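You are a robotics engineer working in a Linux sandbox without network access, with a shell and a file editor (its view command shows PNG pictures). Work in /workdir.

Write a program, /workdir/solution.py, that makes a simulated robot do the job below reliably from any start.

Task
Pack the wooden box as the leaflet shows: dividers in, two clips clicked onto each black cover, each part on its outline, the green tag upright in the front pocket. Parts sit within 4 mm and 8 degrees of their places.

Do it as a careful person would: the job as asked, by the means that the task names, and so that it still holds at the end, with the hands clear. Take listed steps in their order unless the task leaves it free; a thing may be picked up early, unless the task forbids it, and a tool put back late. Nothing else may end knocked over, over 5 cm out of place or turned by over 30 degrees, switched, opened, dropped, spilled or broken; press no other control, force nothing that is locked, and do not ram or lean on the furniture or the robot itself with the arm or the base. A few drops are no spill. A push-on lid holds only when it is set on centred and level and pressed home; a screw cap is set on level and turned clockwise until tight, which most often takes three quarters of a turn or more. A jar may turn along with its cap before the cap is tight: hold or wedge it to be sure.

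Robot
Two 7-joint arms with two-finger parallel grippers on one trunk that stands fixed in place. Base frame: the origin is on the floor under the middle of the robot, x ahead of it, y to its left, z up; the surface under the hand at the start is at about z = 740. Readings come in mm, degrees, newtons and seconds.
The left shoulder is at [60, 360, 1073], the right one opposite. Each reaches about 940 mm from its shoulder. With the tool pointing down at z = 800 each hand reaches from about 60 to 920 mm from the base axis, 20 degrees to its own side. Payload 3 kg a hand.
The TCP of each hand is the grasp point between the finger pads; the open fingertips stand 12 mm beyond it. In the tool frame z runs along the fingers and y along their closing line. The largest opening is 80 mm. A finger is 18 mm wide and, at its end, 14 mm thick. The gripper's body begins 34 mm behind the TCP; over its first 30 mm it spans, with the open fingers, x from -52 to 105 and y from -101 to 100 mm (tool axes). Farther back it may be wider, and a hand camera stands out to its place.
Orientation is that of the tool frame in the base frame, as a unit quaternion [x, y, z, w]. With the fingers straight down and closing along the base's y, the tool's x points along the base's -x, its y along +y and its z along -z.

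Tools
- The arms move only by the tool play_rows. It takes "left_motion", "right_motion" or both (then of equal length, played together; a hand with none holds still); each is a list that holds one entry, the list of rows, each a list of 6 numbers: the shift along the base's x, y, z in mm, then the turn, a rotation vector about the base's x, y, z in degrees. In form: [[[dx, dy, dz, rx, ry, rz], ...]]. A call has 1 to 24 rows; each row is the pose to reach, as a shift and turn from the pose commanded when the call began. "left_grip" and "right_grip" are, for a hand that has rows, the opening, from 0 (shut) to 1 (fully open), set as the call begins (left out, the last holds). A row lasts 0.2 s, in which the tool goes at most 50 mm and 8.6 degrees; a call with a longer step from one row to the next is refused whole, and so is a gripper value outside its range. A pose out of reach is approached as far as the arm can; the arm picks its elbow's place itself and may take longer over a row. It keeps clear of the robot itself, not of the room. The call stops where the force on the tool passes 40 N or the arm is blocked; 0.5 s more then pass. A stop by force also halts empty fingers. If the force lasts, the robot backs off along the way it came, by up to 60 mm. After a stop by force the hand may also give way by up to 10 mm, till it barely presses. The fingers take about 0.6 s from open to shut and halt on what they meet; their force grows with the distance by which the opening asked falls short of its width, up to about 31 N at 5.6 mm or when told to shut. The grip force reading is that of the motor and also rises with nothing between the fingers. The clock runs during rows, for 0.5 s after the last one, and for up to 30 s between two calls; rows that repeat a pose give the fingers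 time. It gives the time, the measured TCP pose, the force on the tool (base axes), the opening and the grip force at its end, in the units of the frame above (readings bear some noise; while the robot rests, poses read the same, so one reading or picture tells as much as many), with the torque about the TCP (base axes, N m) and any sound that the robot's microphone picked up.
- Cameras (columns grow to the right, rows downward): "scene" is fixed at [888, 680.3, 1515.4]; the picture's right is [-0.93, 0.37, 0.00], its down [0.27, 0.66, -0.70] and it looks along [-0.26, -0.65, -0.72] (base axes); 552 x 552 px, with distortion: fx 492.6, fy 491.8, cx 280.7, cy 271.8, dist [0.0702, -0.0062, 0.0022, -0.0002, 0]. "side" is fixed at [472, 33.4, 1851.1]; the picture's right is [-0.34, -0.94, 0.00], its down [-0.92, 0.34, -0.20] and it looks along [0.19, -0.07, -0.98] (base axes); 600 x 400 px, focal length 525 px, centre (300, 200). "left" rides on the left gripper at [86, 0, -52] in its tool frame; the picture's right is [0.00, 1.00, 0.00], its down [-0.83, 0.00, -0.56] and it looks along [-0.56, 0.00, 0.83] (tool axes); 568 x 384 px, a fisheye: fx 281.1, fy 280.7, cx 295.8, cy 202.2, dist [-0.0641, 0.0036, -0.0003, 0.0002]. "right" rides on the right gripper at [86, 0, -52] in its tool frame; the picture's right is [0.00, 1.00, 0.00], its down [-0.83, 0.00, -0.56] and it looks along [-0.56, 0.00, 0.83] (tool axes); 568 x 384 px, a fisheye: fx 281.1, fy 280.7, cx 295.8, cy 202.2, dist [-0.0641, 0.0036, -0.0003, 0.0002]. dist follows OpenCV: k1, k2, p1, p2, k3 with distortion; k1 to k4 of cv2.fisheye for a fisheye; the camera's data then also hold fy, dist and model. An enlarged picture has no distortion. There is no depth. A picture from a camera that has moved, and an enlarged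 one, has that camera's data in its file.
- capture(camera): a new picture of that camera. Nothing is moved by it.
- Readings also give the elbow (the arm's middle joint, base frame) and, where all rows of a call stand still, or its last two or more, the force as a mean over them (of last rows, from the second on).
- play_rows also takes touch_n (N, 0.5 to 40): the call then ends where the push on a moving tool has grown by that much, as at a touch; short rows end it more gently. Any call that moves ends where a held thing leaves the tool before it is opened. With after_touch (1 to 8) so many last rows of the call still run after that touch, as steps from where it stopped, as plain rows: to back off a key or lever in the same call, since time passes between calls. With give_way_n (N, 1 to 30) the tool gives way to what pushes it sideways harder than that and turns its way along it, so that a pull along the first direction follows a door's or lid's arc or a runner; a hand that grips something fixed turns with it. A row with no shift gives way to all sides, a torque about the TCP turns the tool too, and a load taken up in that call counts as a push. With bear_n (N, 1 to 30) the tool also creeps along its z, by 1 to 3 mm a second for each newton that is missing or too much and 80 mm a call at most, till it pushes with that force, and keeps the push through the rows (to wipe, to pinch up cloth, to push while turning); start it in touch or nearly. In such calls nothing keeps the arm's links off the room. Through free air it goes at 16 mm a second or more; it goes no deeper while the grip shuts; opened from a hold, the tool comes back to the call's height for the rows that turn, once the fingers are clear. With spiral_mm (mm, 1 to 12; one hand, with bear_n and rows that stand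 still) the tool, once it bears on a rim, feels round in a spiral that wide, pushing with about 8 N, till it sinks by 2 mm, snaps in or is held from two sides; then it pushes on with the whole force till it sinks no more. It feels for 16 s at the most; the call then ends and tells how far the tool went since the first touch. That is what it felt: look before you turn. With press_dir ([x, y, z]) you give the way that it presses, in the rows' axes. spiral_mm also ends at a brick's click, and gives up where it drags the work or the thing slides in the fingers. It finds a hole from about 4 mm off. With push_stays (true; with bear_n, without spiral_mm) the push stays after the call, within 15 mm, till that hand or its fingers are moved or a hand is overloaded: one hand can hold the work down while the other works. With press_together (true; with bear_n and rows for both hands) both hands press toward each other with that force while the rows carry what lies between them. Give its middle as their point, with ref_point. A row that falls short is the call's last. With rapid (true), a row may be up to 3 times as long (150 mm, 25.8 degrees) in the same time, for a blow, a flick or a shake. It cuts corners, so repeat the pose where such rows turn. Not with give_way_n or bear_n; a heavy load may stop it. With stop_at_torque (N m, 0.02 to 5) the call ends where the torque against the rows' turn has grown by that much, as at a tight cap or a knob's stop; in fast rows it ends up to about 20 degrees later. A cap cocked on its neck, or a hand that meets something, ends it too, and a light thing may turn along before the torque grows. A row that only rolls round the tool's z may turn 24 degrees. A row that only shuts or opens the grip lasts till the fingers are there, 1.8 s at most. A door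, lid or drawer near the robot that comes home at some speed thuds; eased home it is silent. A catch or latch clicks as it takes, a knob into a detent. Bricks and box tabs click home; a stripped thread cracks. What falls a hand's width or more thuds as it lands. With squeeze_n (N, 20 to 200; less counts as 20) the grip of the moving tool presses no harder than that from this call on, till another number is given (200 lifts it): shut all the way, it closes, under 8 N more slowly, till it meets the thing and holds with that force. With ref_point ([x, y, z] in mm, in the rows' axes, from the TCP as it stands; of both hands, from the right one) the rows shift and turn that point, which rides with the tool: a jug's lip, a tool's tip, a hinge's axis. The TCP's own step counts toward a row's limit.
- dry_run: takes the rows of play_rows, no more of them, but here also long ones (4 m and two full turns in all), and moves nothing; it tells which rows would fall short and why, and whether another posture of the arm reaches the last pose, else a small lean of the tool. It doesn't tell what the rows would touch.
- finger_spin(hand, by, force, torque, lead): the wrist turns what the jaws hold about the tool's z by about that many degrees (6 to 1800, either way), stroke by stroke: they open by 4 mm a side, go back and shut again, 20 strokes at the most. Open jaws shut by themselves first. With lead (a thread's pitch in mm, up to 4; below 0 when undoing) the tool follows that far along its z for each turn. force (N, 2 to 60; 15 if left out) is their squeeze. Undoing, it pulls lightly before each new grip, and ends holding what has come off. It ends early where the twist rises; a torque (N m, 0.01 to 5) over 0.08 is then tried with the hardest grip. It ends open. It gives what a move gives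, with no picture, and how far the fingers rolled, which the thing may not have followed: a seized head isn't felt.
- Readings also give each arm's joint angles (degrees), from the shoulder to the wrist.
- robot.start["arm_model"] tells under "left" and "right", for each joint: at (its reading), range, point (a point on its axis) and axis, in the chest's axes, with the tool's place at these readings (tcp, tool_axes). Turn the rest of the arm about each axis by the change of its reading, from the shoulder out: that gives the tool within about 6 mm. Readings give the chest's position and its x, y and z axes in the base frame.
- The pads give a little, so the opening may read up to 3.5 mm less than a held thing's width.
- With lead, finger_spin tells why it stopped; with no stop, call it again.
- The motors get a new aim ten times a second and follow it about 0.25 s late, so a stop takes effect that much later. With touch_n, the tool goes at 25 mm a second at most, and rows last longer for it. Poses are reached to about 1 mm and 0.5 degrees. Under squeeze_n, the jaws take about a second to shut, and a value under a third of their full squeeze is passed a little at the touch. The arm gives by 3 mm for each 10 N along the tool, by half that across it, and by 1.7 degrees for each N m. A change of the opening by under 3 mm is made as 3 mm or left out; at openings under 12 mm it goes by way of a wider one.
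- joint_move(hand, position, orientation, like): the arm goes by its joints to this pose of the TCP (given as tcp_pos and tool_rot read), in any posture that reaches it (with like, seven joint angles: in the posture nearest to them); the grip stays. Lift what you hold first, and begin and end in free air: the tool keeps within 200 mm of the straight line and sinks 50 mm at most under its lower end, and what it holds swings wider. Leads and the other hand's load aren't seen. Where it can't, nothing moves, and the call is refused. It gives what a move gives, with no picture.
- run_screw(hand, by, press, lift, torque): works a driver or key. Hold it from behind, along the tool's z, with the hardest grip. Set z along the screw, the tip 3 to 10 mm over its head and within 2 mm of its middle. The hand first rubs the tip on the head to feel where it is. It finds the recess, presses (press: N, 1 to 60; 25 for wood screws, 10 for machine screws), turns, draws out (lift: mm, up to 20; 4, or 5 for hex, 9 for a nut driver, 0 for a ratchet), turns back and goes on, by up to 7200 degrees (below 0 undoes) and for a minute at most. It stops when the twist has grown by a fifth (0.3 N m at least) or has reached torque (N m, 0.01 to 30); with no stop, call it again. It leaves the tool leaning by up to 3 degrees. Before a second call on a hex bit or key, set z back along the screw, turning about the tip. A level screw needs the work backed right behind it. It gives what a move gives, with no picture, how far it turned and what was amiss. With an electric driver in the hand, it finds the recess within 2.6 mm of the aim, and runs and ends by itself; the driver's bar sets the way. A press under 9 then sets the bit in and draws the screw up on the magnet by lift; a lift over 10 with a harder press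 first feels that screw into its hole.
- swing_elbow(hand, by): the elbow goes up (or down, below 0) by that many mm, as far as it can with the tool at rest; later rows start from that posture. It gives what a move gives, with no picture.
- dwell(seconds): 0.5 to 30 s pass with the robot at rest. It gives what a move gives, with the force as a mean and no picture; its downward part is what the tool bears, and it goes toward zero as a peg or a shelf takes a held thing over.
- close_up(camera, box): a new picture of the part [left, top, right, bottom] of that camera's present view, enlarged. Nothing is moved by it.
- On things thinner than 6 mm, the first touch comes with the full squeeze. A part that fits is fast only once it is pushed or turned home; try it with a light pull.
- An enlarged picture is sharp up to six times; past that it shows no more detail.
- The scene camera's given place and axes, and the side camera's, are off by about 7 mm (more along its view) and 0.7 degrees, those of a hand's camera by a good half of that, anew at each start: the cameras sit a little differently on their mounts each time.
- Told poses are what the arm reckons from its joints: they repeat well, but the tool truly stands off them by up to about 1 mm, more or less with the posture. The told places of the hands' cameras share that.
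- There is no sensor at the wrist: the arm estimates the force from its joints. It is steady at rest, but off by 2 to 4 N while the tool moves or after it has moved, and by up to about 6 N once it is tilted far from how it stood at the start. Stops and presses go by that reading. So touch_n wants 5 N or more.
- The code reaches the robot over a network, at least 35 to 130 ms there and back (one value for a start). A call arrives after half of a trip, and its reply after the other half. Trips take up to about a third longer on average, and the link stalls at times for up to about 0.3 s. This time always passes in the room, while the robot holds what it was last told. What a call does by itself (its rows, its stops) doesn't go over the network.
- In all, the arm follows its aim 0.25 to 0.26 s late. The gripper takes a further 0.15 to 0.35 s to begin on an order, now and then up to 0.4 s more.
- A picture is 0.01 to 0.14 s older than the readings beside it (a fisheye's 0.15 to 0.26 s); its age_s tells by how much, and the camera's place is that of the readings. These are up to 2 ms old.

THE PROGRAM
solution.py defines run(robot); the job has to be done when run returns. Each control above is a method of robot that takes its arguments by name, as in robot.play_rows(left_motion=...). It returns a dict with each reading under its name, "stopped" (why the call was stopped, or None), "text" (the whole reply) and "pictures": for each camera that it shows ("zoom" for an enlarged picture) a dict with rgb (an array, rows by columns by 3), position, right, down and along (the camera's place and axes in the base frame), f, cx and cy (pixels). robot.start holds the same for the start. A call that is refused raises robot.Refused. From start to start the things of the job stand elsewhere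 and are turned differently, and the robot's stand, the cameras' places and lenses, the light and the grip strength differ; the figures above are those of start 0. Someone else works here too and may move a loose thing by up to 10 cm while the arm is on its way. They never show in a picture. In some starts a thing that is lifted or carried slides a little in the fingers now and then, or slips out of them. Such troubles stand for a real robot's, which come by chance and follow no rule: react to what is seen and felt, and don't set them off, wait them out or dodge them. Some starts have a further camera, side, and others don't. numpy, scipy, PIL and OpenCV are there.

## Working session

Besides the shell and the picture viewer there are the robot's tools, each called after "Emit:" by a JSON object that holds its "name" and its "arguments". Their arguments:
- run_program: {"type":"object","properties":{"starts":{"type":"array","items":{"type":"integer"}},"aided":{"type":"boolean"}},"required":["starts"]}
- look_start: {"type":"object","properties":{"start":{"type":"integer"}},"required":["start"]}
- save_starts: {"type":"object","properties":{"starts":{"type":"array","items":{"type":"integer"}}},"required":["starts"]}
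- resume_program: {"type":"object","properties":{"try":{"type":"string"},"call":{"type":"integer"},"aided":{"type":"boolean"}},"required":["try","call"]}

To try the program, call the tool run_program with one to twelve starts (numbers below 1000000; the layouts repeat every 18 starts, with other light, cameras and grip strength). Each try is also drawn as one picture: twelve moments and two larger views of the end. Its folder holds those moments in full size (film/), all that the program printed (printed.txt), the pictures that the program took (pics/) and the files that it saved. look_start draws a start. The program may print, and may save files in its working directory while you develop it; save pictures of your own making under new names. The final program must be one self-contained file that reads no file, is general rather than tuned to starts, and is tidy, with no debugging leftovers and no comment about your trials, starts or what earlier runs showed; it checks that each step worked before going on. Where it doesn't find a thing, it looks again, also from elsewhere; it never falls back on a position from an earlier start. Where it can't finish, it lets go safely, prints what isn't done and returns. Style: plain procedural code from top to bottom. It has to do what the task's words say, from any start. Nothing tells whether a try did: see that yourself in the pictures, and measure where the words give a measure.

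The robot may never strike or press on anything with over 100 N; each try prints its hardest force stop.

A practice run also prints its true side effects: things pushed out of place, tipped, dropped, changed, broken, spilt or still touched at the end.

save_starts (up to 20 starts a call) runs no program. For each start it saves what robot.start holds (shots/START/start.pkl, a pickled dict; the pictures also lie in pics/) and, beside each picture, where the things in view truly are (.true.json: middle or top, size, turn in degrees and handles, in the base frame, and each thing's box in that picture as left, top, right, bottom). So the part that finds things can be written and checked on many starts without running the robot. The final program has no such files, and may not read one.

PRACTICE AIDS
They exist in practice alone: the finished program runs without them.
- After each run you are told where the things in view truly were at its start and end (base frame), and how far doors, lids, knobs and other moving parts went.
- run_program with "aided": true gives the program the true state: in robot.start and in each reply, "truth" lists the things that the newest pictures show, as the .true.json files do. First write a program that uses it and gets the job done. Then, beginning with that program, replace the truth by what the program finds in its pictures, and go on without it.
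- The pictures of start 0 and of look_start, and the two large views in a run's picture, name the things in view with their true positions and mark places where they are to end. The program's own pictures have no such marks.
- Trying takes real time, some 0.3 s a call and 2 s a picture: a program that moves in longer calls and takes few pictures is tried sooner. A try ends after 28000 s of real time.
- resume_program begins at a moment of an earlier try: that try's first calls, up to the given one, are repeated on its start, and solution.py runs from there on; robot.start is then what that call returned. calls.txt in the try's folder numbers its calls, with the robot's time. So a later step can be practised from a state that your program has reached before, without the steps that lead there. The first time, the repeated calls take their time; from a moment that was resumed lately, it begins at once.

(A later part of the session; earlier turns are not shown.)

```bash
cd /workdir && cat src/60_do.py src/70_run.py
```

```text
# ------------------------------------------------------------------ getting about

def load_points(hand):
    """Points of the hand and of what it holds, in the tool's frame."""
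    points, load = [BODY, finger_points(width(hand))], load_of(hand)
    if load:
        corners = corners_of(load["thing"]["kind"])
        points.append(placed(load["pose"], lattice(corners.min(0), corners.max(0), 8)))
    return np.vstack(points)


def clear_height(hand, poses, margin=12.0):
    """By how much the poses have to be raised for the hand and its load to pass over everything."""
    points = np.vstack([placed(pose, load_points(hand)) for pose in poses])
    need = margin - room_gap(points)
    for pose, half, top in obstacles(but=S["load"] and S["load"]["thing"]):
        over = covers(pose, half + margin, points)
        need = max(need, top + margin - points[over, 2].min(initial=np.inf))
    return max(0.0, need)


def travel(hand, pose):
    """Go to a pose: up as far as needed, across and down."""
    start = S["aim"][hand]
    level = max(start[2, 3], pose[2, 3])
    ends = [raised(end, level - end[2, 3]) for end in (start, pose)]
    lift = clear_height(hand, between(hand, *ends, 12) + ends)
    ends = [in_reach(hand, raised(end, lift)) for end in ends]
    poses = []
    for a, b, step in zip([start] + ends, ends + [pose], (20, 35, 20)):
        if np.abs(change_of(a, b)).max() > 0.01:
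            poses += between(hand, a, b, step)
    return play(hand, poses + [pose])


def rest_pose(hand):
    return tool_at([470, SIDE[hand] * 440, TABLE + 300], 0, -10)


def use(hand):
    """Get the other hand out of the way."""
    other = OTHER[hand]
    if np.abs(change_of(S["aim"][other], rest_pose(other))).max() > 5:
        travel(other, rest_pose(other))


def look_past(hand, at=None, span=None):
    """A picture in which what the hand holds counts as being in the way."""
    view, load = look(hand, at, span), load_of(hand)
    if load:
        corners = placed(load["pose"], corners_of(load["thing"]["kind"]))
        view["blocks"].append((corners.min(0) - 2, corners.max(0) + 2))
    return view


def look_from(hand, pose):
    travel(hand, in_reach(hand, pose))
    return look_past(hand)


def look_round(hand, p):
    """Pictures of the table round a point."""
    yaw = bearing(hand, p)
    return [look_from(hand, tool_at(placed(pose_at([p[0], p[1], TABLE], yaw), spot), yaw, pitch))
            for spot, pitch in (((-60, 70, 250), -15), ((-60, -70, 250), -15), ((70, 0, 250), -5))]


# ------------------------------------------------------------------ surveying the table

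def sweep(shift):
    """Pictures of the whole table from both hands."""
    views = []
    for hand in SIDE:
        use(hand)
        set_grip(hand, 80)
        spots = [(560, y, 300, -20) for y in (460, 290, 120)] + [(740, y, 260, 0) for y in (120, 290, 460)]
        views += [look_from(hand, tool_at([x + shift, SIDE[hand] * (y - shift), TABLE + z], 0, pitch)) for x, y, z, pitch in spots]
    return views


def box_views(hand, turns):
    """Enlarged pictures of the box from above, with the hand turned by each of `turns`."""
    middle, views = S["box"][:3, 3], []
    for by, height in turns:
        travel(hand, in_reach(hand, tool_at(middle + [0, 0, height], bearing(hand, middle) + by, -8)))
        views.append(view_of(hand, S["robot"].close_up(camera=hand, box=[126, 10, 466, 350])["pictures"]["zoom"]))
    return views


def learn_box(views):
    """Find the box, seat both hand cameras by its outlines and read which way round it stands."""
    S["box"] = rough_box(views, (300, -650), (1000, 650))
    for hand in ("right", "left"):
        use(hand)
        close = box_views(hand, [(0, 200), (-SIDE[hand] * 90, 170), (-SIDE[hand] * 45, 140), (SIDE[hand] * 45, 170)])
        if not calibrate(close + best_views([view for view in views if view["hand"] == hand], S["box"][:3, 3], 2)):
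            S["box"] = None
            return False
        note("calibrated", hand, change_of(S["told mount"][hand], S["mount"][hand]), S["box"][:3, 3], yaw_of(S["box"]))
    S["box"] = max((S["box"], S["box"] @ pose_at([0, 0, 0], 180)), key=lambda box: label_match(box, close))
    return True


def text_side_out(pose, views):
    """The tag's pose, turned so that its lettered face is toward its -y."""
    view = max(best_views(views, placed(pose, [0, 0, 50]), 4), key=lambda view: abs(within(pose, eye(view))[1]))
    if within(pose, eye(view))[1] > 0:
        pose = pose @ pose_at([0, 0, 0], 180)
    green = colours_at([view], pose, lattice((-22, -2, 36), (22, -2, 56), 2))[2]
    return pose if np.mean(green < 0.6 * np.percentile(green, 90)) > 0.12 else pose @ pose_at([0, 0, 0], 180)


def list_things(views, low=(300, -760), high=(1000, 680)):
    """List anew the loose things between two corners, as the views show them; True if none is missing."""
    S["things"] = [thing for thing in S["things"] if thing["step"] is not None
                   or (thing["pose"][:2, 3] < np.add(low, 60)).any() or (thing["pose"][:2, 3] > np.add(high, -60)).any()]
    box, middle = (S["box"], np.array(BOX_OUTER) + 3), S["box"][:2, 3]
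    for kind, count in COUNT.items():
        for inside in (False, True):
            missing = count - sum(thing["kind"] == kind for thing in S["things"])
            if not missing or (inside and kind in PLATES):
                continue
            taken = [(thing["pose"], SIZE[thing["kind"]][:2] / 2 + (14 if thing["pose"][2, 3] == TABLE + RACK_FOOT else 3)) for thing in S["things"]]
            if inside:
                found = [pose for pose in find(kind, views, middle - 190, middle + 190, TABLE + FLOOR, taken) if covers(*box, pose[:3, 3])]
            else:
                found = find(kind, views, low, high, TABLE + (RACK_FOOT if kind in PLATES else 0), taken + [box])
            for pose in found:
                if missing and not any(covers(other, half + SIZE[kind].min() / 2, pose[:3, 3]) for other, half in taken):
                    S["things"].append(dict(kind=kind, pose=text_side_out(pose, views) if kind == "tag" else pose, step=None, on=None))
                    taken.append((pose, SIZE[kind][:2] / 2 + 3))
                    missing -= 1
    note("things", [(t["kind"], *np.rint([*t["pose"][:2, 3], yaw_of(t["pose"])]).astype(int).tolist()) for t in S["things"] if t["step"] is None])
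    return len(S["things"]) == sum(COUNT.values())


def move_box(box):
    for thing in packed(*COUNT):
        thing["pose"] = box @ np.linalg.inv(S["box"]) @ thing["pose"]
    S["box"] = box


def fit_box(views, start, mm):
    """Correct the box's pose, which is within about `mm` of `start`; False if the views don't show it there."""
    box, quality, shown = align("box", start, views, [mm, mm, 0, 0, 0, mm / 4])
    note("box", change_of(S["box"], box)[[0, 1, 5]], quality, shown, pic=(views[-1], "box", box))
    if quality > 0.5 and shown > 0.1:
        move_box(box)
    return quality > 0.5 and shown > 0.1


def follow_box(views):
    """Find the box again where it may have been moved to."""
    if fit_box(views, S["box"], 3.0):
        return True
    rough = rough_box(views, S["box"][:2, 3] - 330, S["box"][:2, 3] + 330)
    move_box(min(twins("box", rough), key=lambda box: abs(wrap(yaw_of(box) - yaw_of(S["box"])))))
    return fit_box(views, S["box"], 7.0) and fit_box(views, S["box"], 2.0)


def survey():
    """Look over the table, from other places too if need be, till the box and all things are found."""
    for shift in (0, 45, -35):
        views = sweep(shift)
        S["grey"] = {hand: table_grey([view for view in views if view["hand"] == hand]) for hand in SIDE}
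        if not (learn_box(views) if S["box"] is None else follow_box(best_views(views, S["box"][:3, 3] + [0, 0, RIM], 3))):
            continue
        S["room"] = map_room(views)
        if list_things(views):
            break
    if S["box"] is None:
        raise Stuck("the box was not found")
    if not S["rack"]:
        S["rack"] = [thing["pose"] for thing in S["things"] if thing["kind"] in DIVIDERS]
        S["stand"] = [thing["pose"] for thing in S["things"] if thing["kind"] == "tag"]


def look_again(hand, thing):
    """Look for a thing that isn't where it should be: near there first, then everywhere."""
    thing["step"], p = None, thing["pose"][:3, 3]
    set_grip(hand, 80)
    if not list_things(look_round(hand, p), p[:2] - 190, p[:2] + 190):
        survey()


# ------------------------------------------------------------------ measuring from close by

def spread_for(kind, mm):
    return [mm, mm, 0, 0, 0, 0 if kind == "clip" else 50 * mm / SIZE[kind].max()]


def measure(hand, kind, pose, mm=3.0):
    """The pose of a thing that stands about at `pose`, from where the hand is; None if it isn't there."""
    view = look_past(hand, placed(pose, [0, 0, SIZE[kind][2] / 2]), 1.5 * SIZE[kind].max() + 25)
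    found, quality, shown = align(kind, pose, [view], spread_for(kind, mm))
    good = shown > 0.3 and (quality > 0.75 or (quality > (0.45 if kind in PLATES else 0.33) and right_colour(kind, found, [view])))
    note("measure", kind, change_of(pose, found)[[0, 1, 5]], quality, shown, good, pic=(view, kind, found))
    return found if good else None


def track_box(hand):
    """Correct the box's pose by a picture from where the hand is; False if the hand had to go and look for it."""
    if fit_box([look_past(hand)], S["box"], 2.0):
        return True
    if not follow_box(look_round(hand, S["box"][:3, 3])) and not follow_box(look_round(hand, S["box"][:3, 3] + [50, 0, 0])):
        raise Stuck("the box was not found again")
    return False


def in_hand(hand, roll):
    """Look whether the held thing has tipped or slid in the fingers. A divider shows only its edge there."""
    load = S["load"]
    kind = load["thing"]["kind"]
    if kind in DIVIDERS:
        return
    view = look(hand, placed(tool_pose(hand) @ load["pose"], [0, 0, SIZE[kind][2] / 2]), 1.5 * SIZE[kind].max() + 25)
    expected, tip = view["tool"] @ load["pose"], 0.7 + abs(roll) / 2
    spreads = ([0.8, 0.7, 0.5, 0.5, 0, 0], [0.8, 0.7, 4, 0.5, 0, 0]) if kind == "clip" else ([0.1, 0.7, 0.1, tip, 0.1, 0.7], [5, 0.7, 5, tip, 7, 0.7])
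    still, slid = (align(kind, expected, [view], spread, view["tool"]) for spread in spreads)
    moved = np.linalg.norm(placed(slid[0], corners_of(kind)) - placed(still[0], corners_of(kind)), axis=1).max()
    pose, quality, _ = slid if slid[1] > max(0.5, still[1] + 0.1) and moved > 2.5 else still
    note("in hand", kind, change_of(load["pose"], np.linalg.inv(view["tool"]) @ pose), still[1], slid[1], moved, pic=(view, kind, pose))
    if quality > 0.4:
        load["pose"] = np.linalg.inv(view["tool"]) @ pose


def place(thing, pose):
    """Note a thing's new pose, and that of the clips on it."""
    for clip in S["things"]:
        if clip["on"] is thing:
            clip["pose"] = pose @ np.linalg.inv(thing["pose"]) @ clip["pose"]
    thing["pose"] = pose


# ------------------------------------------------------------------ taking and putting

def view_point(hand, kind, pose, on):
    """The tool pose from which a thing is measured for the grip `on`: for a plate, one that faces it."""
    if kind not in PLATES or abs(on[1, 1]) < 0.5:
        return raised(pose @ on, 60)
    above = placed(pose, [0, 0, SIZE[kind][2] + 30 + 0.38 * SIZE[kind][0]])
    middle = easy_yaw(hand, above)
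    return tool_at(above, middle + wrap(yaw_of(pose) + 90 - middle, 180))


def take(job):
    """Look at the thing, grip it and lift it; False if it wasn't there or the grip failed."""
    hand, way, thing = job["hand"], job["way"], job["thing"]
    kind, pose, on = thing["kind"], job["start"], tool_on(way, job["pitch"], job["roll"])
    use(hand)
    set_grip(hand, 80)
    for _ in range(3):
        travel(hand, in_reach(hand, view_point(hand, kind, pose, on)))
        found = measure(hand, kind, pose, 8.0 if kind in PLATES else 3.0)
        if found is None:
            return False
        moved, pose = np.linalg.norm((found - pose)[:3, 3]), found
        place(thing, pose)
        if moved < 2.5:
            break
    for slots in (S["rack"], S["stand"]):
        slots[:] = [pose if kind in PLATES and np.linalg.norm((slot - pose)[:3, 3]) < 30 else slot for slot in slots]
    set_grip(hand, way["before"])
    over = raised(pose @ on, SIZE[kind][2] - way["tips"][2] + 8)
    if kind in PLATES:
        travel(hand, raised(over, 20))
    move(hand, over, step=10, rest=1)
    short = lower(hand, pose @ on)
    if short < 2.5:
        set_grip(hand, way["hold"])
    note("take", kind, hand, short, width(hand), push(hand))
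    if short >= 2.5 or not holding(hand, way):
        set_grip(hand, way["before"])
        move(hand, in_reach(hand, raised(S["aim"][hand], 60)), step=10)
        return False
    S["load"], thing["step"] = dict(hand=hand, thing=thing, way=way, pose=np.linalg.inv(tool_on(way, job["pitch"]))), None
    move(hand, raised(S["aim"][hand], 25 if kind in PLATES else 12), step=5)
    return True


def unload():
    """Count the carried thing as lying where the hand has it."""
    load, S["load"] = S["load"], None
    place(load["thing"], tool_pose(load["hand"]) @ load["pose"])


def let_go(hand):
    """Open the grip and draw the hand straight up."""
    opening = S["load"]["way"]["after"]
    unload()
    set_grip(hand, opening)
    move(hand, raised(S["aim"][hand], 22), step=5)
    move(hand, in_reach(hand, raised(S["aim"][hand], 45)), step=15, rest=1)


def tool_for(pose):
    """The tool pose that brings the carried thing to `pose`."""
    return pose @ np.linalg.inv(S["load"]["pose"])


def next_offset(step):
    """A small shift for this attempt at a step: none at first, then to each side in turn."""
    S["attempts"][step] += 1
    return pose_at([*RETRIES[(S["attempts"][step] - 1) % len(RETRIES)], 0])


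def press_clip(hand, seated):
    """Push the held clip down into its socket, keeping it on the socket's axis, till it clicks."""
    S["heard"], idle = "", push(hand)
    for _ in range(26):
        miss, force = (seated - tool_pose(hand))[:3, 3], push(hand) - idle
        note(" press", miss, force, S["heard"])
        if "snap" in S["heard"] or force > 30 or (force > 9 and miss[2] < -3.2) or miss[2] > 5:
            break
        move(hand, shifted(S["aim"][hand], [*(0.6 * miss[:2]), -0.9]))
    note("pressed", miss, force, S["heard"])
    for _ in range(8):
        if push(hand) - idle > 3:
            move(hand, shifted(S["aim"][hand], [*(0.6 * (seated - tool_pose(hand))[:2, 3]), 1.2]))
    return "snap" in S["heard"]


def cover_under(step):
    return min(packed("cover"), key=lambda cover: np.linalg.norm((cover["pose"] - S["box"] @ seat_of(step))[:3, 3]))


def goal_of(step):
    """Where a step's thing has to go now: for a clip, the socket of the cover as that lies."""
    goal = S["box"] @ seat_of(step)
    if STEPS[step][0] != "clip":
        return goal
    sockets = [cover_under(step)["pose"] @ pose_at([0, y, SOCKET_FLOOR]) for y in SOCKETS]
    return min(sockets, key=lambda socket: np.linalg.norm((socket - goal)[:3, 3]))


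def find_socket(hand, step):
    """The middle of a socket's floor, measured past the clip in the hand; None if it isn't seen."""
    cover = cover_under(step)
    found = measure(hand, "cover", cover["pose"], 2.0)
    if found is None:
        return None
    place(cover, found)
    socket = raised(goal_of(step), -SOCKET_FLOOR)
    view = look_past(hand, placed(socket, [0, 0, SOCKET_TOP]), 45)
    found, quality, shown = align("socket", socket, [view], [0.8, 0.8, 0, 0, 0, 0])
    note("socket", change_of(socket, found)[:2], quality, shown, pic=(view, "socket", found))
    return placed(found if quality > 0.4 else socket, [0, 0, SOCKET_FLOOR])


def put_clip(job):
    """Click the held clip into its socket; False if it is still in the hand."""
    hand, step, yaw = job["hand"], job["step"], yaw_of(job["end"])
    for attempt in range(3):
        over = tool_for(pose_at(goal_of(step)[:3, 3] + [0, 0, RIM + 15], yaw))
        travel(hand, in_reach(hand, shifted(over, placed(pose_at([0, 0, 0], yaw), [45, 0, 10 * attempt]))))
        in_hand(hand, 0)
        socket = find_socket(hand, step) if track_box(hand) else None
        if socket is None:
            continue
        seated = tool_for(pose_at(socket, yaw) @ next_offset(step))
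        if move(hand, raised(seated, RIM), rest=1) and lower(hand, raised(seated, 6.5), 3.0) < 2:
            settle(hand, raised(seated, 6.0))
            if press_clip(hand, seated):
                let_go(hand)
                job["thing"].update(on=cover_under(step), pose=goal_of(step))
                return True
        move(hand, raised(seated, RIM), step=6)
    return False


def set_down(hand, end):
    """Lower the held thing till it stands at `end`; gives how far above that it stopped."""
    tool, past = tool_for(end), -0.3 if S["load"]["thing"]["kind"] in PLATES else 0.3
    short = lower(hand, raised(tool, 3)) + 3
    if short < 4.5:
        short = lower(hand, raised(tool, -past), 1.0) - past
    note("put", S["load"]["thing"]["kind"], hand, short, push(hand))
    return short


def put_in_box(job):
    """Set the held thing on its place in the box; False if it is still in the hand."""
    hand, kind = job["hand"], job["thing"]["kind"]
    seat, near = np.linalg.inv(S["box"]) @ job["end"], np.linalg.norm((job["end"] - job["start"])[:3, 3]) < 12
    above = RIM + 15 - seat[2, 3]
    for attempt in range(3):
        height = 12
        if attempt or not near:
            travel(hand, in_reach(hand, raised(tool_for(S["box"] @ seat), above)))
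            in_hand(hand, job["roll"])
            height = above - 9
            if not track_box(hand):
                continue
        end = S["box"] @ seat @ next_offset(job["step"])
        move(hand, raised(tool_for(end), height), step=10, rest=1)
        settle(hand, raised(tool_for(end), height))
        if set_down(hand, end) < 2.8:
            let_go(hand)
            place(job["thing"], end)
            return True
        move(hand, in_reach(hand, raised(tool_for(end), above + 30)), step=6)
        if kind in DIVIDERS:
            break
    return False


def put_aside(job, end):
    """Set the held thing down at a resting place."""
    hand = job["hand"]
    travel(hand, in_reach(hand, raised(tool_for(end), 60 if job["thing"]["kind"] in PLATES else 35)))
    in_hand(hand, job["roll"])
    move(hand, raised(tool_for(end), 28), step=5, rest=1)
    settle(hand, raised(tool_for(end), 28))
    set_down(hand, end)
    let_go(hand)
    place(job["thing"], end)


def press_home(job):
    """Press on a divider with shut fingers; True if its top is felt where that of a seated one is."""
    hand, tips = job["hand"], job["way"]["tips"]
    top = raised(job["thing"]["pose"] @ tool_on(job["way"], job["pitch"]), SIZE["long"][2] - tips[2])
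    set_grip(hand, 0)
    travel(hand, raised(top, 30))
    felt = lower(hand, raised(top, -5), 1.5) - 5
    note("felt", felt, push(hand))
    move(hand, raised(top, 40), step=8)
    return abs(felt) < 2.5


def check(hand, thing):
    """Look whether a thing sits at its place in the box; if not, it counts as loose again."""
    kind, yaw, found = thing["kind"], angles(hand, S["aim"][hand])[0], None
    use(hand)
    set_grip(hand, 80)
    for turn, ahead, height in ((0, 35, 150), (0, 0, 130), (40, 20, 170)):
        yaw -= turn * np.sign(yaw - easy_yaw(hand, thing["pose"][:3, 3]))
        over = placed(pose_at(goal_of(thing["step"])[:3, 3] * [1, 1, 0], yaw), [ahead, 0, TABLE + height])
        travel(hand, in_reach(hand, tool_at(over, yaw)))
        found = measure(hand, kind, thing["pose"]) if track_box(hand) else None
        if found is not None:
            break
    if found is None:
        look_again(hand, thing)
        return
    off = np.linalg.inv(S["box"] @ seat_of(thing["step"])) @ found
    note("CHECK", kind, off[:2, 3], wrap(yaw_of(off), 180))
    if kind != "clip":
        place(thing, found)
    if kind in COLUMN and (np.linalg.norm(off[:2, 3]) > 2.6 or abs(wrap(yaw_of(off), 180)) > 4):
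        thing["step"] = None


def carry(job):
    """Bring the thing just taken to the end of its way, and check it there."""
    hand, thing, step = job["hand"], job["thing"], job["step"]
    kind = thing["kind"]
    if not job["direct"]:
        put_aside(job, job["end"])
    elif not (put_clip(job) if kind == "clip" else put_in_box(job)):
        rest = first_resting_place(thing, [job["key"]], None, obstacles(but=thing))
        put_aside(job, rest[1] if rest else job["start"])
    elif kind in DIVIDERS:
        thing["step"] = step if press_home(job) else None
    else:
        thing["step"] = step
        check(hand, thing)
        if kind == "clip" and thing["step"] is not None and len(packed("clip")) % 2 == 0:
            check(hand, cover_under(step))


def pack(step):
    """Try once to bring a thing one stage nearer to its place for this step."""
    kind, goal = STEPS[step][0], goal_of(step)
    loose = [thing for thing in S["things"] if thing["kind"] == kind and thing["step"] is None]
    there = [thing for thing in loose if np.linalg.norm((thing["pose"] - goal)[:3, 3]) < 45]
    job = plan(there or loose, goal) if loose else None
    if job is None:
        raise Stuck("no way was found to bring a " + kind)
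    hand, thing, job["step"] = job["hand"], job["thing"], step
    note("== job", kind, hand, job["way"]["yaw"], job["pitch"], job["roll"], job["start"][:2, 3], job["end"][:2, 3], job["direct"], job["cost"])
    try:
        if take(job):
            carry(job)
            return
    except Lost:
        unload()
        note("LOST", kind, thing["pose"][:3, 3])
        move(hand, in_reach(hand, raised(S["aim"][hand], 50)), step=10)
        if kind in DIVIDERS and np.linalg.norm((thing["pose"] - goal)[:2, 3]) < 5:
            place(thing, job["end"])
            if press_home(job):
                thing["step"] = step
                return
    look_again(hand, thing)


# ------------------------------------------------------------------ the job

def begin(robot):
    start = robot.start
    S.clear()
    S.update(robot=robot, read=start, heard="", box=None, things=[], rack=[], stand=[], load=None,
             attempts=[0] * len(STEPS), room=np.zeros(grid(MAP_LOW, MAP_HIGH, MAP_PITCH).shape[:2]))
    S["aim"] = {hand: tool_pose(hand) for hand in SIDE}
    S["shoulder"] = {hand: np.array(start["arm_model"][hand]["point"][0]) + start["chest position"] for hand in SIDE}
    S["lens"] = {hand: start["pictures"][hand] for hand in SIDE}
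    S["told mount"] = {hand: np.linalg.inv(tool_pose(hand)) @ told_camera(S["lens"][hand]) for hand in SIDE}
    S["mount"] = dict(S["told mount"])


def run(robot):
    begin(robot)
    try:
        survey()
        for _ in range(36):
            if steps_left():
                pack(steps_left()[0])
        for hand in SIDE:
            use(hand)
    except Stuck as reason:
        print("Not done:", reason)
```

```bash
cd /workdir; ls dev runs old; cat dev/build.py dev/h.py dev/ed.py dev/an.sh dev/nt.sh dev/lg.py
```

```text
dev:
an.sh
ba.py
base.py
build.py
cal.pkl
devtail.py
e1.py
ed.py
exp_head.py
geo.py
h.py
lay.py
lg.py
logio.py
m.png
mont.py
nt.sh
rec.py
rul.py
t.py
t1.py
t2.py
t3.py
t4.py
t5.py
t6.py
t7.py
t8.py
t9.py

old:
sol_016.py
src_015
src_016

runs:
002_start0
003_start0
004_start0
005_start0
006_start0
006_start9
007_start6
008_start0
009_start0
010_start0
011_start0
012_start1
012_start11
012_start14
012_start16
012_start2
012_start3
012_start4
012_start5
012_start6
012_start8
013_start11
014_start11
015_start108
015_start109
015_start110
015_start111
015_start112
015_start113
015_start114
015_start115
015_start116
015_start123
015_start124
015_start125
016_start126
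016_start127
016_start128
016_start129
016_start130
016_start131
016_start132
016_start133
016_start134
016_start135
016_start136
016_start137
import glob,sys,re,ast
src=''.join(open(f).read() for f in sorted(glob.glob('/workdir/src/*.py')))
if len(sys.argv)>1 and sys.argv[1]=='final':
    tree=ast.parse(src); lines=src.split('\n'); drop=set()
    for n in ast.walk(tree):
        if isinstance(n,ast.If) and not n.orelse and all(isinstance(b,ast.Expr) and isinstance(b.value,ast.Call) and getattr(b.value.func,'id','')=='note' for b in n.body): drop|=set(range(n.lineno-1,n.end_lineno))
        if isinstance(n,ast.Expr) and isinstance(n.value,ast.Call) and getattr(n.value.func,'id','')=='note': drop|=set(range(n.lineno-1,n.end_lineno))
    src='\n'.join(l for i,l in enumerate(lines) if i not in drop)
else:
    src+=open('/workdir/dev/rec.py').read()+open('/workdir/dev/devtail.py').read()
    if len(sys.argv)>2:
        d='/workdir/runs/'+sys.argv[1]; src=src.replace('_RESUME=None','_RESUME=%r'%((d+'/state%04d.pkl'%int(sys.argv[2]),d+'/lens.pkl'),))
ast.parse(src); open('/workdir/solution.py','w').write(src); print(len(src.split('\n')),'lines')
import sys,glob,time
sys.path.insert(0,'/workdir/dev')
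from logio import load
import numpy as np
np.set_printoptions(precision=2,suppress=True,linewidth=200)
for f in sorted(glob.glob('/workdir/src/*.py')): exec(compile(open(f).read(),f,'exec'))
def init(L):
    st=L[0][2]
    S.clear()
    S.update(read=st,aim={},heard='',box=None,things=[],rack=[],stand=[],load=None,lens={h:st['pictures'][h] for h in SIDE},shoulder={h:np.array(st['arm_model'][h]['point'][0])+st['chest position'] for h in SIDE})
    S['told mount']={h:np.linalg.inv(tool_pose(h))@told_camera(st['pictures'][h]) for h in SIDE}
    S['mount']={h:m.copy() for h,m in S['told mount'].items()}
def views(run):
    L=load(run); init(L); V=[]
    for i,(n,kw,r) in enumerate(L):
        if 'left_tcp_pos' in r: S['read']=r
        if n in('capture','close_up') and kw['camera'] in SIDE:
            v=view_of(kw['camera'],r['pictures']['zoom' if n=='close_up' else kw['camera']]); v['call']=i; v['kw']=kw; v['truth']=r.get('truth'); v['width']=width(kw['camera']); V.append(v)
    return L,V
def truth(run):
    import json
    s=int(run.split('start')[1])%18; T={}
    for f in glob.glob(f'/workdir/shots/{s}/pics/*.true.json'):
        for t in json.load(open(f))['things']: T[(t['name'],tuple(t['centre']))]=t
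    return list(T.values())
def save(ims,cols,size=None,name='m'):
    ims=[np.clip(i,0,255).astype(np.uint8) for i in ims]
    ims=[np.dstack([i]*3) if i.ndim==2 else i for i in ims]
    if size: ims=[cv2.resize(i,(size,int(i.shape[0]*size/i.shape[1])),interpolation=cv2.INTER_AREA) for i in ims]
    h=max(i.shape[0] for i in ims); w=max(i.shape[1] for i in ims)
    W=np.zeros((h*((len(ims)+cols-1)//cols),w*cols,3),np.uint8)
    for k,i in enumerate(ims): W[h*(k//cols):h*(k//cols)+i.shape[0],w*(k%cols):w*(k%cols)+i.shape[1]]=i
    cv2.imwrite(f'/workdir/dev/{name}.png',W[...,::-1])
RUNS=['012_start%d'%s for s in(1,2,3,4,5,6,8,11,14,16)]

def draw(view,kind,pose,im=None,col=(255,0,0),k=1):
    if im is None: im=cv2.resize(view['rgb'],None,fx=k,fy=k,interpolation=cv2.INTER_CUBIC)
    e=edges_of(kind,pose,eye(view)); P=placed(pose,e[:,:3]); P=P[sees(view,P)]
    for u in project(view,P): cv2.circle(im,tuple(np.rint(((u+0.5)*k-0.5)*16).astype(int).tolist()),12,col,-1,cv2.LINE_AA,4)
    return im
def crop(view,im,p,span,k=1,size=300):
    u=project(view,p)*k; r=view['f']*span/2/np.linalg.norm(eye(view)-p)*k
    M=np.array([[2*r/size,0,u[0]-r],[0,2*r/size,u[1]-r]])
    return cv2.warpAffine(im,M,(size,size),flags=cv2.INTER_LINEAR|cv2.WARP_INVERSE_MAP)
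NAMES={'wooden set box':'box','long divider':'long','short divider':'short','green lot tag':'tag','black trim cover':'cover','grey pull cup':'cup','silver switch bezel':'bezel','white cover clip':'clip'}
def tpose(t):
    k=NAMES.get(t['name'])
    if k=='box': return pose_at([*t['centre'][:2],750],t['yaw'])@pose_at([0,4.5,0])
    return pose_at([*t['centre'][:2],t['foot_top_z'][0]],t['yaw'])
def six(P): return np.r_[P[:3,3],Rotation.from_matrix(P[:3,:3]).as_rotvec(degrees=True)]
def plot(curves,w=1400,h=380,step=1):
    im=np.full((h,w,3),255,np.uint8); X=np.concatenate([c[0] for c in curves]); Y=np.concatenate([c[1] for c in curves])
    fx=lambda x:(x-X.min())/(np.ptp(X))*(w-40)+20; fy=lambda y:h-25-(y-Y.min())/np.ptp(Y)*(h-35)
    for t in np.arange(np.ceil(X.min()),X.max(),step):
        cv2.line(im,(int(fx(t)),0),(int(fx(t)),h-20),(220,220,220)); cv2.putText(im,'%g'%t,(int(fx(t))-8,h-5),0,0.35,(0,0,0))
    cols=[(200,0,0),(0,150,0),(0,0,220),(200,120,0),(150,0,150),(0,150,150),(0,0,0)]
    for k,(x,y) in enumerate(curves): cv2.polylines(im,[np.c_[fx(x),fy(y)].astype(np.int32)],False,cols[k%7],1,cv2.LINE_AA)
    return im
import pickle
note=lambda *a,**k:None
def fits(run,kinds=None):
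    L=load(run); init(L); out=[]; f=open(f'/workdir/runs/{run}/fits.pkl','rb')
    while True:
        try: d=pickle.load(f)
        except EOFError: break
        if kinds and d['kind'] not in kinds: continue
        n,kw,r=L[d['n']]
        if n not in('capture','close_up'): continue
        pic=r['pictures']['zoom' if n=='close_up' else kw['camera']]
        d['view']=dict(pic,hand=d['hand'],tool=d['tool'],blocks=d['blocks'],colour=pic['rgb'].astype(np.float32)); d['run']=run; out.append(d)
    return out
def refit(d,pose=None,spread=None,search=True):
    S.update(d['S']); S['mount']=dict(S['mount'])
    return align(d['kind'],d['pose'] if pose is None else pose,[d['view']],d['spread'] if spread is None else spread,d['frame'],search=search)
def rect(d,pose,z,half=(30,56),pitch=0.2):
    S.update(d['S']); g=grid(-np.array(half),half,pitch); v=d['view']
    im=sample(v['colour'],project(v,placed(pose,np.dstack([g,np.full(g.shape[:2],z)]))))
    im=np.ascontiguousarray((255*(im/255)**0.7).astype(np.uint8))
    e=edges_of(d['kind'],pose,eye(v)); e=e[np.abs(e[:,2]-z)<1.1]
    for u in (e[:,:2]+half)/pitch: cv2.circle(im,tuple(np.rint(u*16).astype(int).tolist()),14,(255,0,0),-1,cv2.LINE_AA,4)
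    return im
def fits_t(run,kinds=None):
    """fits with the true pose of the nearest thing of that kind"""
    F=fits(run,kinds); L=load(run)
    for d in F:
        T=[t for t in (L[d['n']][2].get('truth') or []) if NAMES.get(t['name'])==d['kind']]
        if T:
            t=min(T,key=lambda t:np.linalg.norm(np.array(t['centre'][:2])-d['out'][0][:2,3])); d['t']=t; d['true']=tpose(t)
    return [d for d in F if 'true' in d]
def err(d,pose):
    """error of the thing's middle in the tool's x,y and base z; yaw"""
    k=d['kind']; mid=placed(pose,[0,0,SIZE[k][2]/2]) if k!='box' else pose[:3,3]; tm=np.array(d['t']['centre']) if k!='box' else d['true'][:3,3]
    e=mid-tm; return np.r_[e@d['tool'][:3,:2],e[2],wrap(yaw_of(pose)-d['t']['yaw'],180) if k!='clip' else 0]
def sub(f,a,b,n=1):
    f='/workdir/'+f; s=open(f).read(); assert a in s,(f,a); open(f,'w').write(s.replace(a,b) if n==0 else s.replace(a,b,n))
def between(f,a,b,new):
    f='/workdir/'+f; s=open(f).read(); i=s.index(a); j=len(s) if b is None else s.index(b,i+1); open(f,'w').write(s[:i]+new+s[j:])
#!/bin/bash
# anomalies of a batch
for d in /workdir/runs/$1*; do echo "== $(basename $d) $(grep -c '== job' $d/notes.txt) jobs; $(tail -1 $d/printed.txt | cut -c1-100)"
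awk '
/LOST|False$|FALLEN|RIGHT/ {print substr($0,1,110); next}
/ things / {n++; if(n>1) print $1,"things",gsub(/\(/,"("); next}
/ put / {if ($5>2.8||$5<-1.5) print; next}
/ take / {if ($5>=2.5) print; next}
/ felt / {if ($3>1.5||$3<-1.5) print; next}
/ pressed / {if ($0!~/snap/) print; next}
/ in hand / {s=$0; gsub(/[][]/,"",s); split(s,a," "); if (a[5]^2+a[7]^2>4 || a[11]<0.4) print; next}
/ CHECK / {s=$0; gsub(/[][]/,"",s); split(s,a," "); if (a[4]^2+a[5]^2>5) print; next}
/ box / {s=$0; gsub(/[][]/,"",s); split(s,a," "); if (a[3]^2+a[4]^2>4||a[6]<0.55) print; next}
/ stop / {if ($0!~/changed by as much|left the tool/) print substr($0,1,200)}
' $d/notes.txt | head -${2:-14}; done
#!/bin/bash
# nt.sh run lines
grep -v " press " /workdir/runs/$1/notes.txt | sed 's/stopped in row \([0-9]*\) ([a-z ]*): the force on the tool changed by as much.*tool got/touch r\1/; s/ \[[^][]*, [^][]*, [^][]*, [^][]*, [^][]*, [^][]*, [^][]*\]$//' | tail -${2:-20} | cut -c1-${3:-170}
import sys; sys.path.insert(0,'/workdir/dev')
from logio import load
import numpy as np
from scipy.spatial.transform import Rotation
np.set_printoptions(precision=1,suppress=True,linewidth=220)
L=load(sys.argv[1]); a,b=int(sys.argv[2]),int(sys.argv[3]); h=sys.argv[4]
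for i in range(a,min(b+1,len(L))):
    n,kw,r=L[i]
    if h+'_tcp_pos' not in r: print(i,n,r.get('refused','')); continue
    rows=kw.get(h+'_motion',[[[0]*6]])[0]
    e=Rotation.from_matrix(Rotation.from_quat(r[h+'_tool_rot']).as_matrix()@np.diag([-1.,1,-1])).as_euler('ZYX',degrees=True)
    print(i,'%.1f'%r['clock'],len(rows),np.array(rows[-1][:3]),{k[:7]:round(v,2) for k,v in kw.items() if 'motion' not in k and not isinstance(v,(str,list))} or '',np.array(r[h+'_tcp_pos']),e,'F',np.array(r[h+'_contact_force']),'w',r[h+'_width'],r.get('heard',''),(r['stopped'] or '')[:30])
```

```bash
cd /workdir && cat dev/rec.py dev/devtail.py dev/logio.py; cat dev/t2.py; ls runs/016_start128; ls runs/016_start128/film; du -sh runs; df -h /workdir | tail -1
```

```text
import pickle as _pickle
class Rec:
    """dev only: logs every call"""
    def __init__(s,robot):
        s._r=robot; s.start=robot.start; s.Refused=robot.Refused; s._f=open('log.pkl','wb'); s.n=0
        s._put('start',{},robot.start)
    def _put(s,name,kw,r):
        r=dict(r); r['pictures']={k:{**v,'rgb':cv2.imencode('.png',v['rgb'],[cv2.IMWRITE_PNG_COMPRESSION,1])[1]} for k,v in r.get('pictures',{}).items()}
        _pickle.dump((name,kw,r),s._f); s._f.flush()
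    def __getattr__(s,name):
        def f(**kw):
            try: r=getattr(s._r,name)(**kw)
            except s.Refused as e:
                s._put(name,kw,{'refused':str(e)}); raise
            s.n+=1; s._put(name,kw,r); return r
        return f

# ---- dev only
_out=[None]; _RESUME=None
def note(*a,pic=None,quiet=False):
    def f(v):
        if isinstance(v,np.ndarray): return '['+' '.join('%.1f'%x for x in v.ravel())+']'
        if isinstance(v,(float,np.floating)): return '%.2f'%v
        return str(v)
    n=getattr(S.get('robot'),'n',0)
    line='#%d '%n+' '.join(f(v) for v in a)
    if _out[0] is None: _out[0]=open('notes.txt','w')
    _out[0].write(line+'\n'); _out[0].flush()
    if pic:
        view,kind,pose=pic; im=view['rgb'].copy(); e=edges_of(kind,pose,eye(view)); P=placed(pose,e[:,:3]); P=P[sees(view,P)]
        for u in project(view,P): cv2.circle(im,tuple(np.rint(u*16).astype(int).tolist()),14,(255,0,0),-1,cv2.LINE_AA,4)
        cv2.putText(im,line[:70],(2,26),0,0.45,(255,255,0)); cv2.imwrite('o%04d_%s.jpg'%(n,a[0].replace(' ','')),im[...,::-1])
def _snap():
    d={k:v for k,v in S.items() if k not in('robot','lens')}
    d['read']={k:v for k,v in S['read'].items() if k!='pictures'}; d['room']=d['room'].astype(np.float16)
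    _pickle.dump(d,open('state%04d.pkl'%S['robot'].n,'wb'))
_pack=pack
def pack(step):
    _snap(); return _pack(step)
_align=align
def align(kind,pose,views,spread,frame=None,mount_spread=np.zeros(6),search=True):
    r=_align(kind,pose,views,spread,frame,mount_spread,search)
    if len(views)==1 and views[0].get('n')==S['robot'].n and S.get('grey'):
        _pickle.dump(dict(n=S['robot'].n,kind=kind,pose=pose,spread=spread,frame=frame,out=r,blocks=views[0]['blocks'],tool=views[0]['tool'],hand=views[0]['hand'],
            S={k:S[k] for k in('box','mount','things','grey','load')}),_fits[0]); _fits[0].flush()
    return r
_view_of=view_of
def view_of(hand,picture): return dict(_view_of(hand,picture),n=S['robot'].n)
_run=run; _fits=[None]; _begin=begin; _survey=survey
def begin(robot):
    if not _RESUME: return _begin(robot)
    S.clear(); S.update(_pickle.load(open(_RESUME[0],'rb'))); S['room']=S['room'].astype(float); S['robot']=robot
    S['lens']=_pickle.load(open(_RESUME[1],'rb')); S['skip']=True
def survey(*a):
    if not S.pop('skip',None): return _survey(*a)
def run(robot):
    _out[0]=None; _fits[0]=open('fits.pkl','wb')
    robot=Rec(robot)
    try: _run(robot)
    finally:
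        _snap(); _pickle.dump(S['lens'],open('lens.pkl','wb'))
import pickle, cv2, numpy as np, glob
def load(run):
    fs=glob.glob(f'/workdir/runs/{run}/log.pkl') or glob.glob(f'/workdir/runs/{run}*/log.pkl'); assert len(fs)==1,fs
    out=[]
    with open(fs[0],'rb') as f:
        while True:
            try: n,kw,r=pickle.load(f)
            except Exception: break
            for v in r.get('pictures',{}).values(): v['rgb']=cv2.imdecode(v['rgb'],cv2.IMREAD_COLOR)
            out.append((n,kw,r))
    return out
from h import *
import pickle

L=load(RUNS[0]); init(L)
for s in eval(sys.argv[1]):
    T=truth('x_start%d'%s); t0=time.time()
    S['things']=[dict(kind=NAMES[t['name']],pose=tpose(t),step=None,on=None) for t in T if t['name'] in NAMES and 'box' not in t['name']]
    S['box']=B=[tpose(t) for t in T if 'box' in t['name']][0]
    lg=[t for t in S['things'] if t['kind']=='long'][0]['pose']; dx,dy=lg[0,3]-695,lg[1,3]-230
    g=grid(MAP_LOW,MAP_HIGH,MAP_PITCH); room=np.zeros(g.shape[:2])
    for y in(-600,600): room[(abs(g[...,1]-y-dy)<84)&(g[...,0]>531+dx)]=76
    room=np.maximum(room,np.where(abs(g[...,1]+23-dy)<245,(g[...,0]-885-dx)*1.25,0)); S['room']=room
    S['rack']=[t['pose'] for t in S['things'] if t['kind'] in('long','short')]
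    S['stand']=[t['pose'] for t in S['things'] if t['kind']=='tag']
    steps=[('long',pose_at([0,0,0]))]+[('short',pose_at([x,0,0],90)) for x in CROSS_SLOTS]+[('cover',pose_at([-96,y,0])) for y in ROWS]+[('clip',pose_at([-96,y+k,8.9])) for y in ROWS for k in SOCKETS]+[(k,pose_at([COLUMN[k],y,0])) for k in('cup','bezel') for y in ROWS]+[('tag',pose_at(POCKET))]
    out=[]
    for kind,seat in steps:
        for it in range(3):
            p=plan([t for t in S['things'] if t['kind']==kind and not t.get('done')],B@seat)
            if p is None: out.append(kind+':NONE'); break
            p['thing']['pose']=p['end']
            k=[i for i,w in enumerate(GRIPS[kind]) if w is p['way']][0]
            out.append('%s%s%s%s%s%s'%(kind[:2],p['hand'][0].upper(),'g%d'%k if k else '','p%d'%p['pitch'] if p['pitch'] else '','r%d'%p['roll'] if p['roll'] else '','' if p['direct'] else '>(%d,%d)'%tuple(p['end'][:2,3]))+('[%d]'%p['cost'] if p['cost']>50 else ''))
            if p['direct']: p['thing']['done']=True; p['thing']['step']=0; break
    print(s,' '.join(out),'%.0fs'%(time.time()-t0))
calls.txt
film
film.png
fits.pkl
lens.pkl
log.pkl
notes.txt
o0049_measure.jpg
o0057_box.jpg
o0072_measure.jpg
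o0074_measure.jpg
o0082_box.jpg
o0100_measure.jpg
o0108_box.jpg
o0127_measure.jpg
o0135_box.jpg
o0153_measure.jpg
o0160_inhand.jpg
o0161_box.jpg
o0174_box.jpg
o0175_measure.jpg
o0178_measure.jpg
o0195_box.jpg
o0196_measure.jpg
o0202_measure.jpg
o0209_inhand.jpg
o0210_box.jpg
o0223_box.jpg
o0224_measure.jpg
o0229_measure.jpg
o0237_inhand.jpg
o0238_box.jpg
o0239_measure.jpg
o0240_socket.jpg
o0276_box.jpg
o0277_measure.jpg
o0281_measure.jpg
o0289_inhand.jpg
o0290_box.jpg
o0291_measure.jpg
o0292_socket.jpg
o0328_box.jpg
o0329_measure.jpg
o0332_box.jpg
o0333_measure.jpg
o0336_measure.jpg
o0378_box.jpg
o0406_box.jpg
o0434_box.jpg
o0438_measure.jpg
o0446_inhand.jpg
o0447_box.jpg
o0448_measure.jpg
o0449_socket.jpg
o0485_box.jpg
o0486_measure.jpg
pics
printed.txt
solution.py
state0046.pkl
state0069.pkl
state0097.pkl
state0124.pkl
state0150.pkl
state0175.pkl
state0196.pkl
state0224.pkl
state0277.pkl
state0333.pkl
state0434.pkl
state0486.pkl
00_0s.png
01_28s.png
02_63s.png
03_115s.png
04_146s.png
05_184s.png
06_253s.png
07_318s.png
08_392s.png
09_498s.png
10_653s.png
11_806s.png
2.2G	runs
/dev/vda        252G  4.0G   78G   5% /
```

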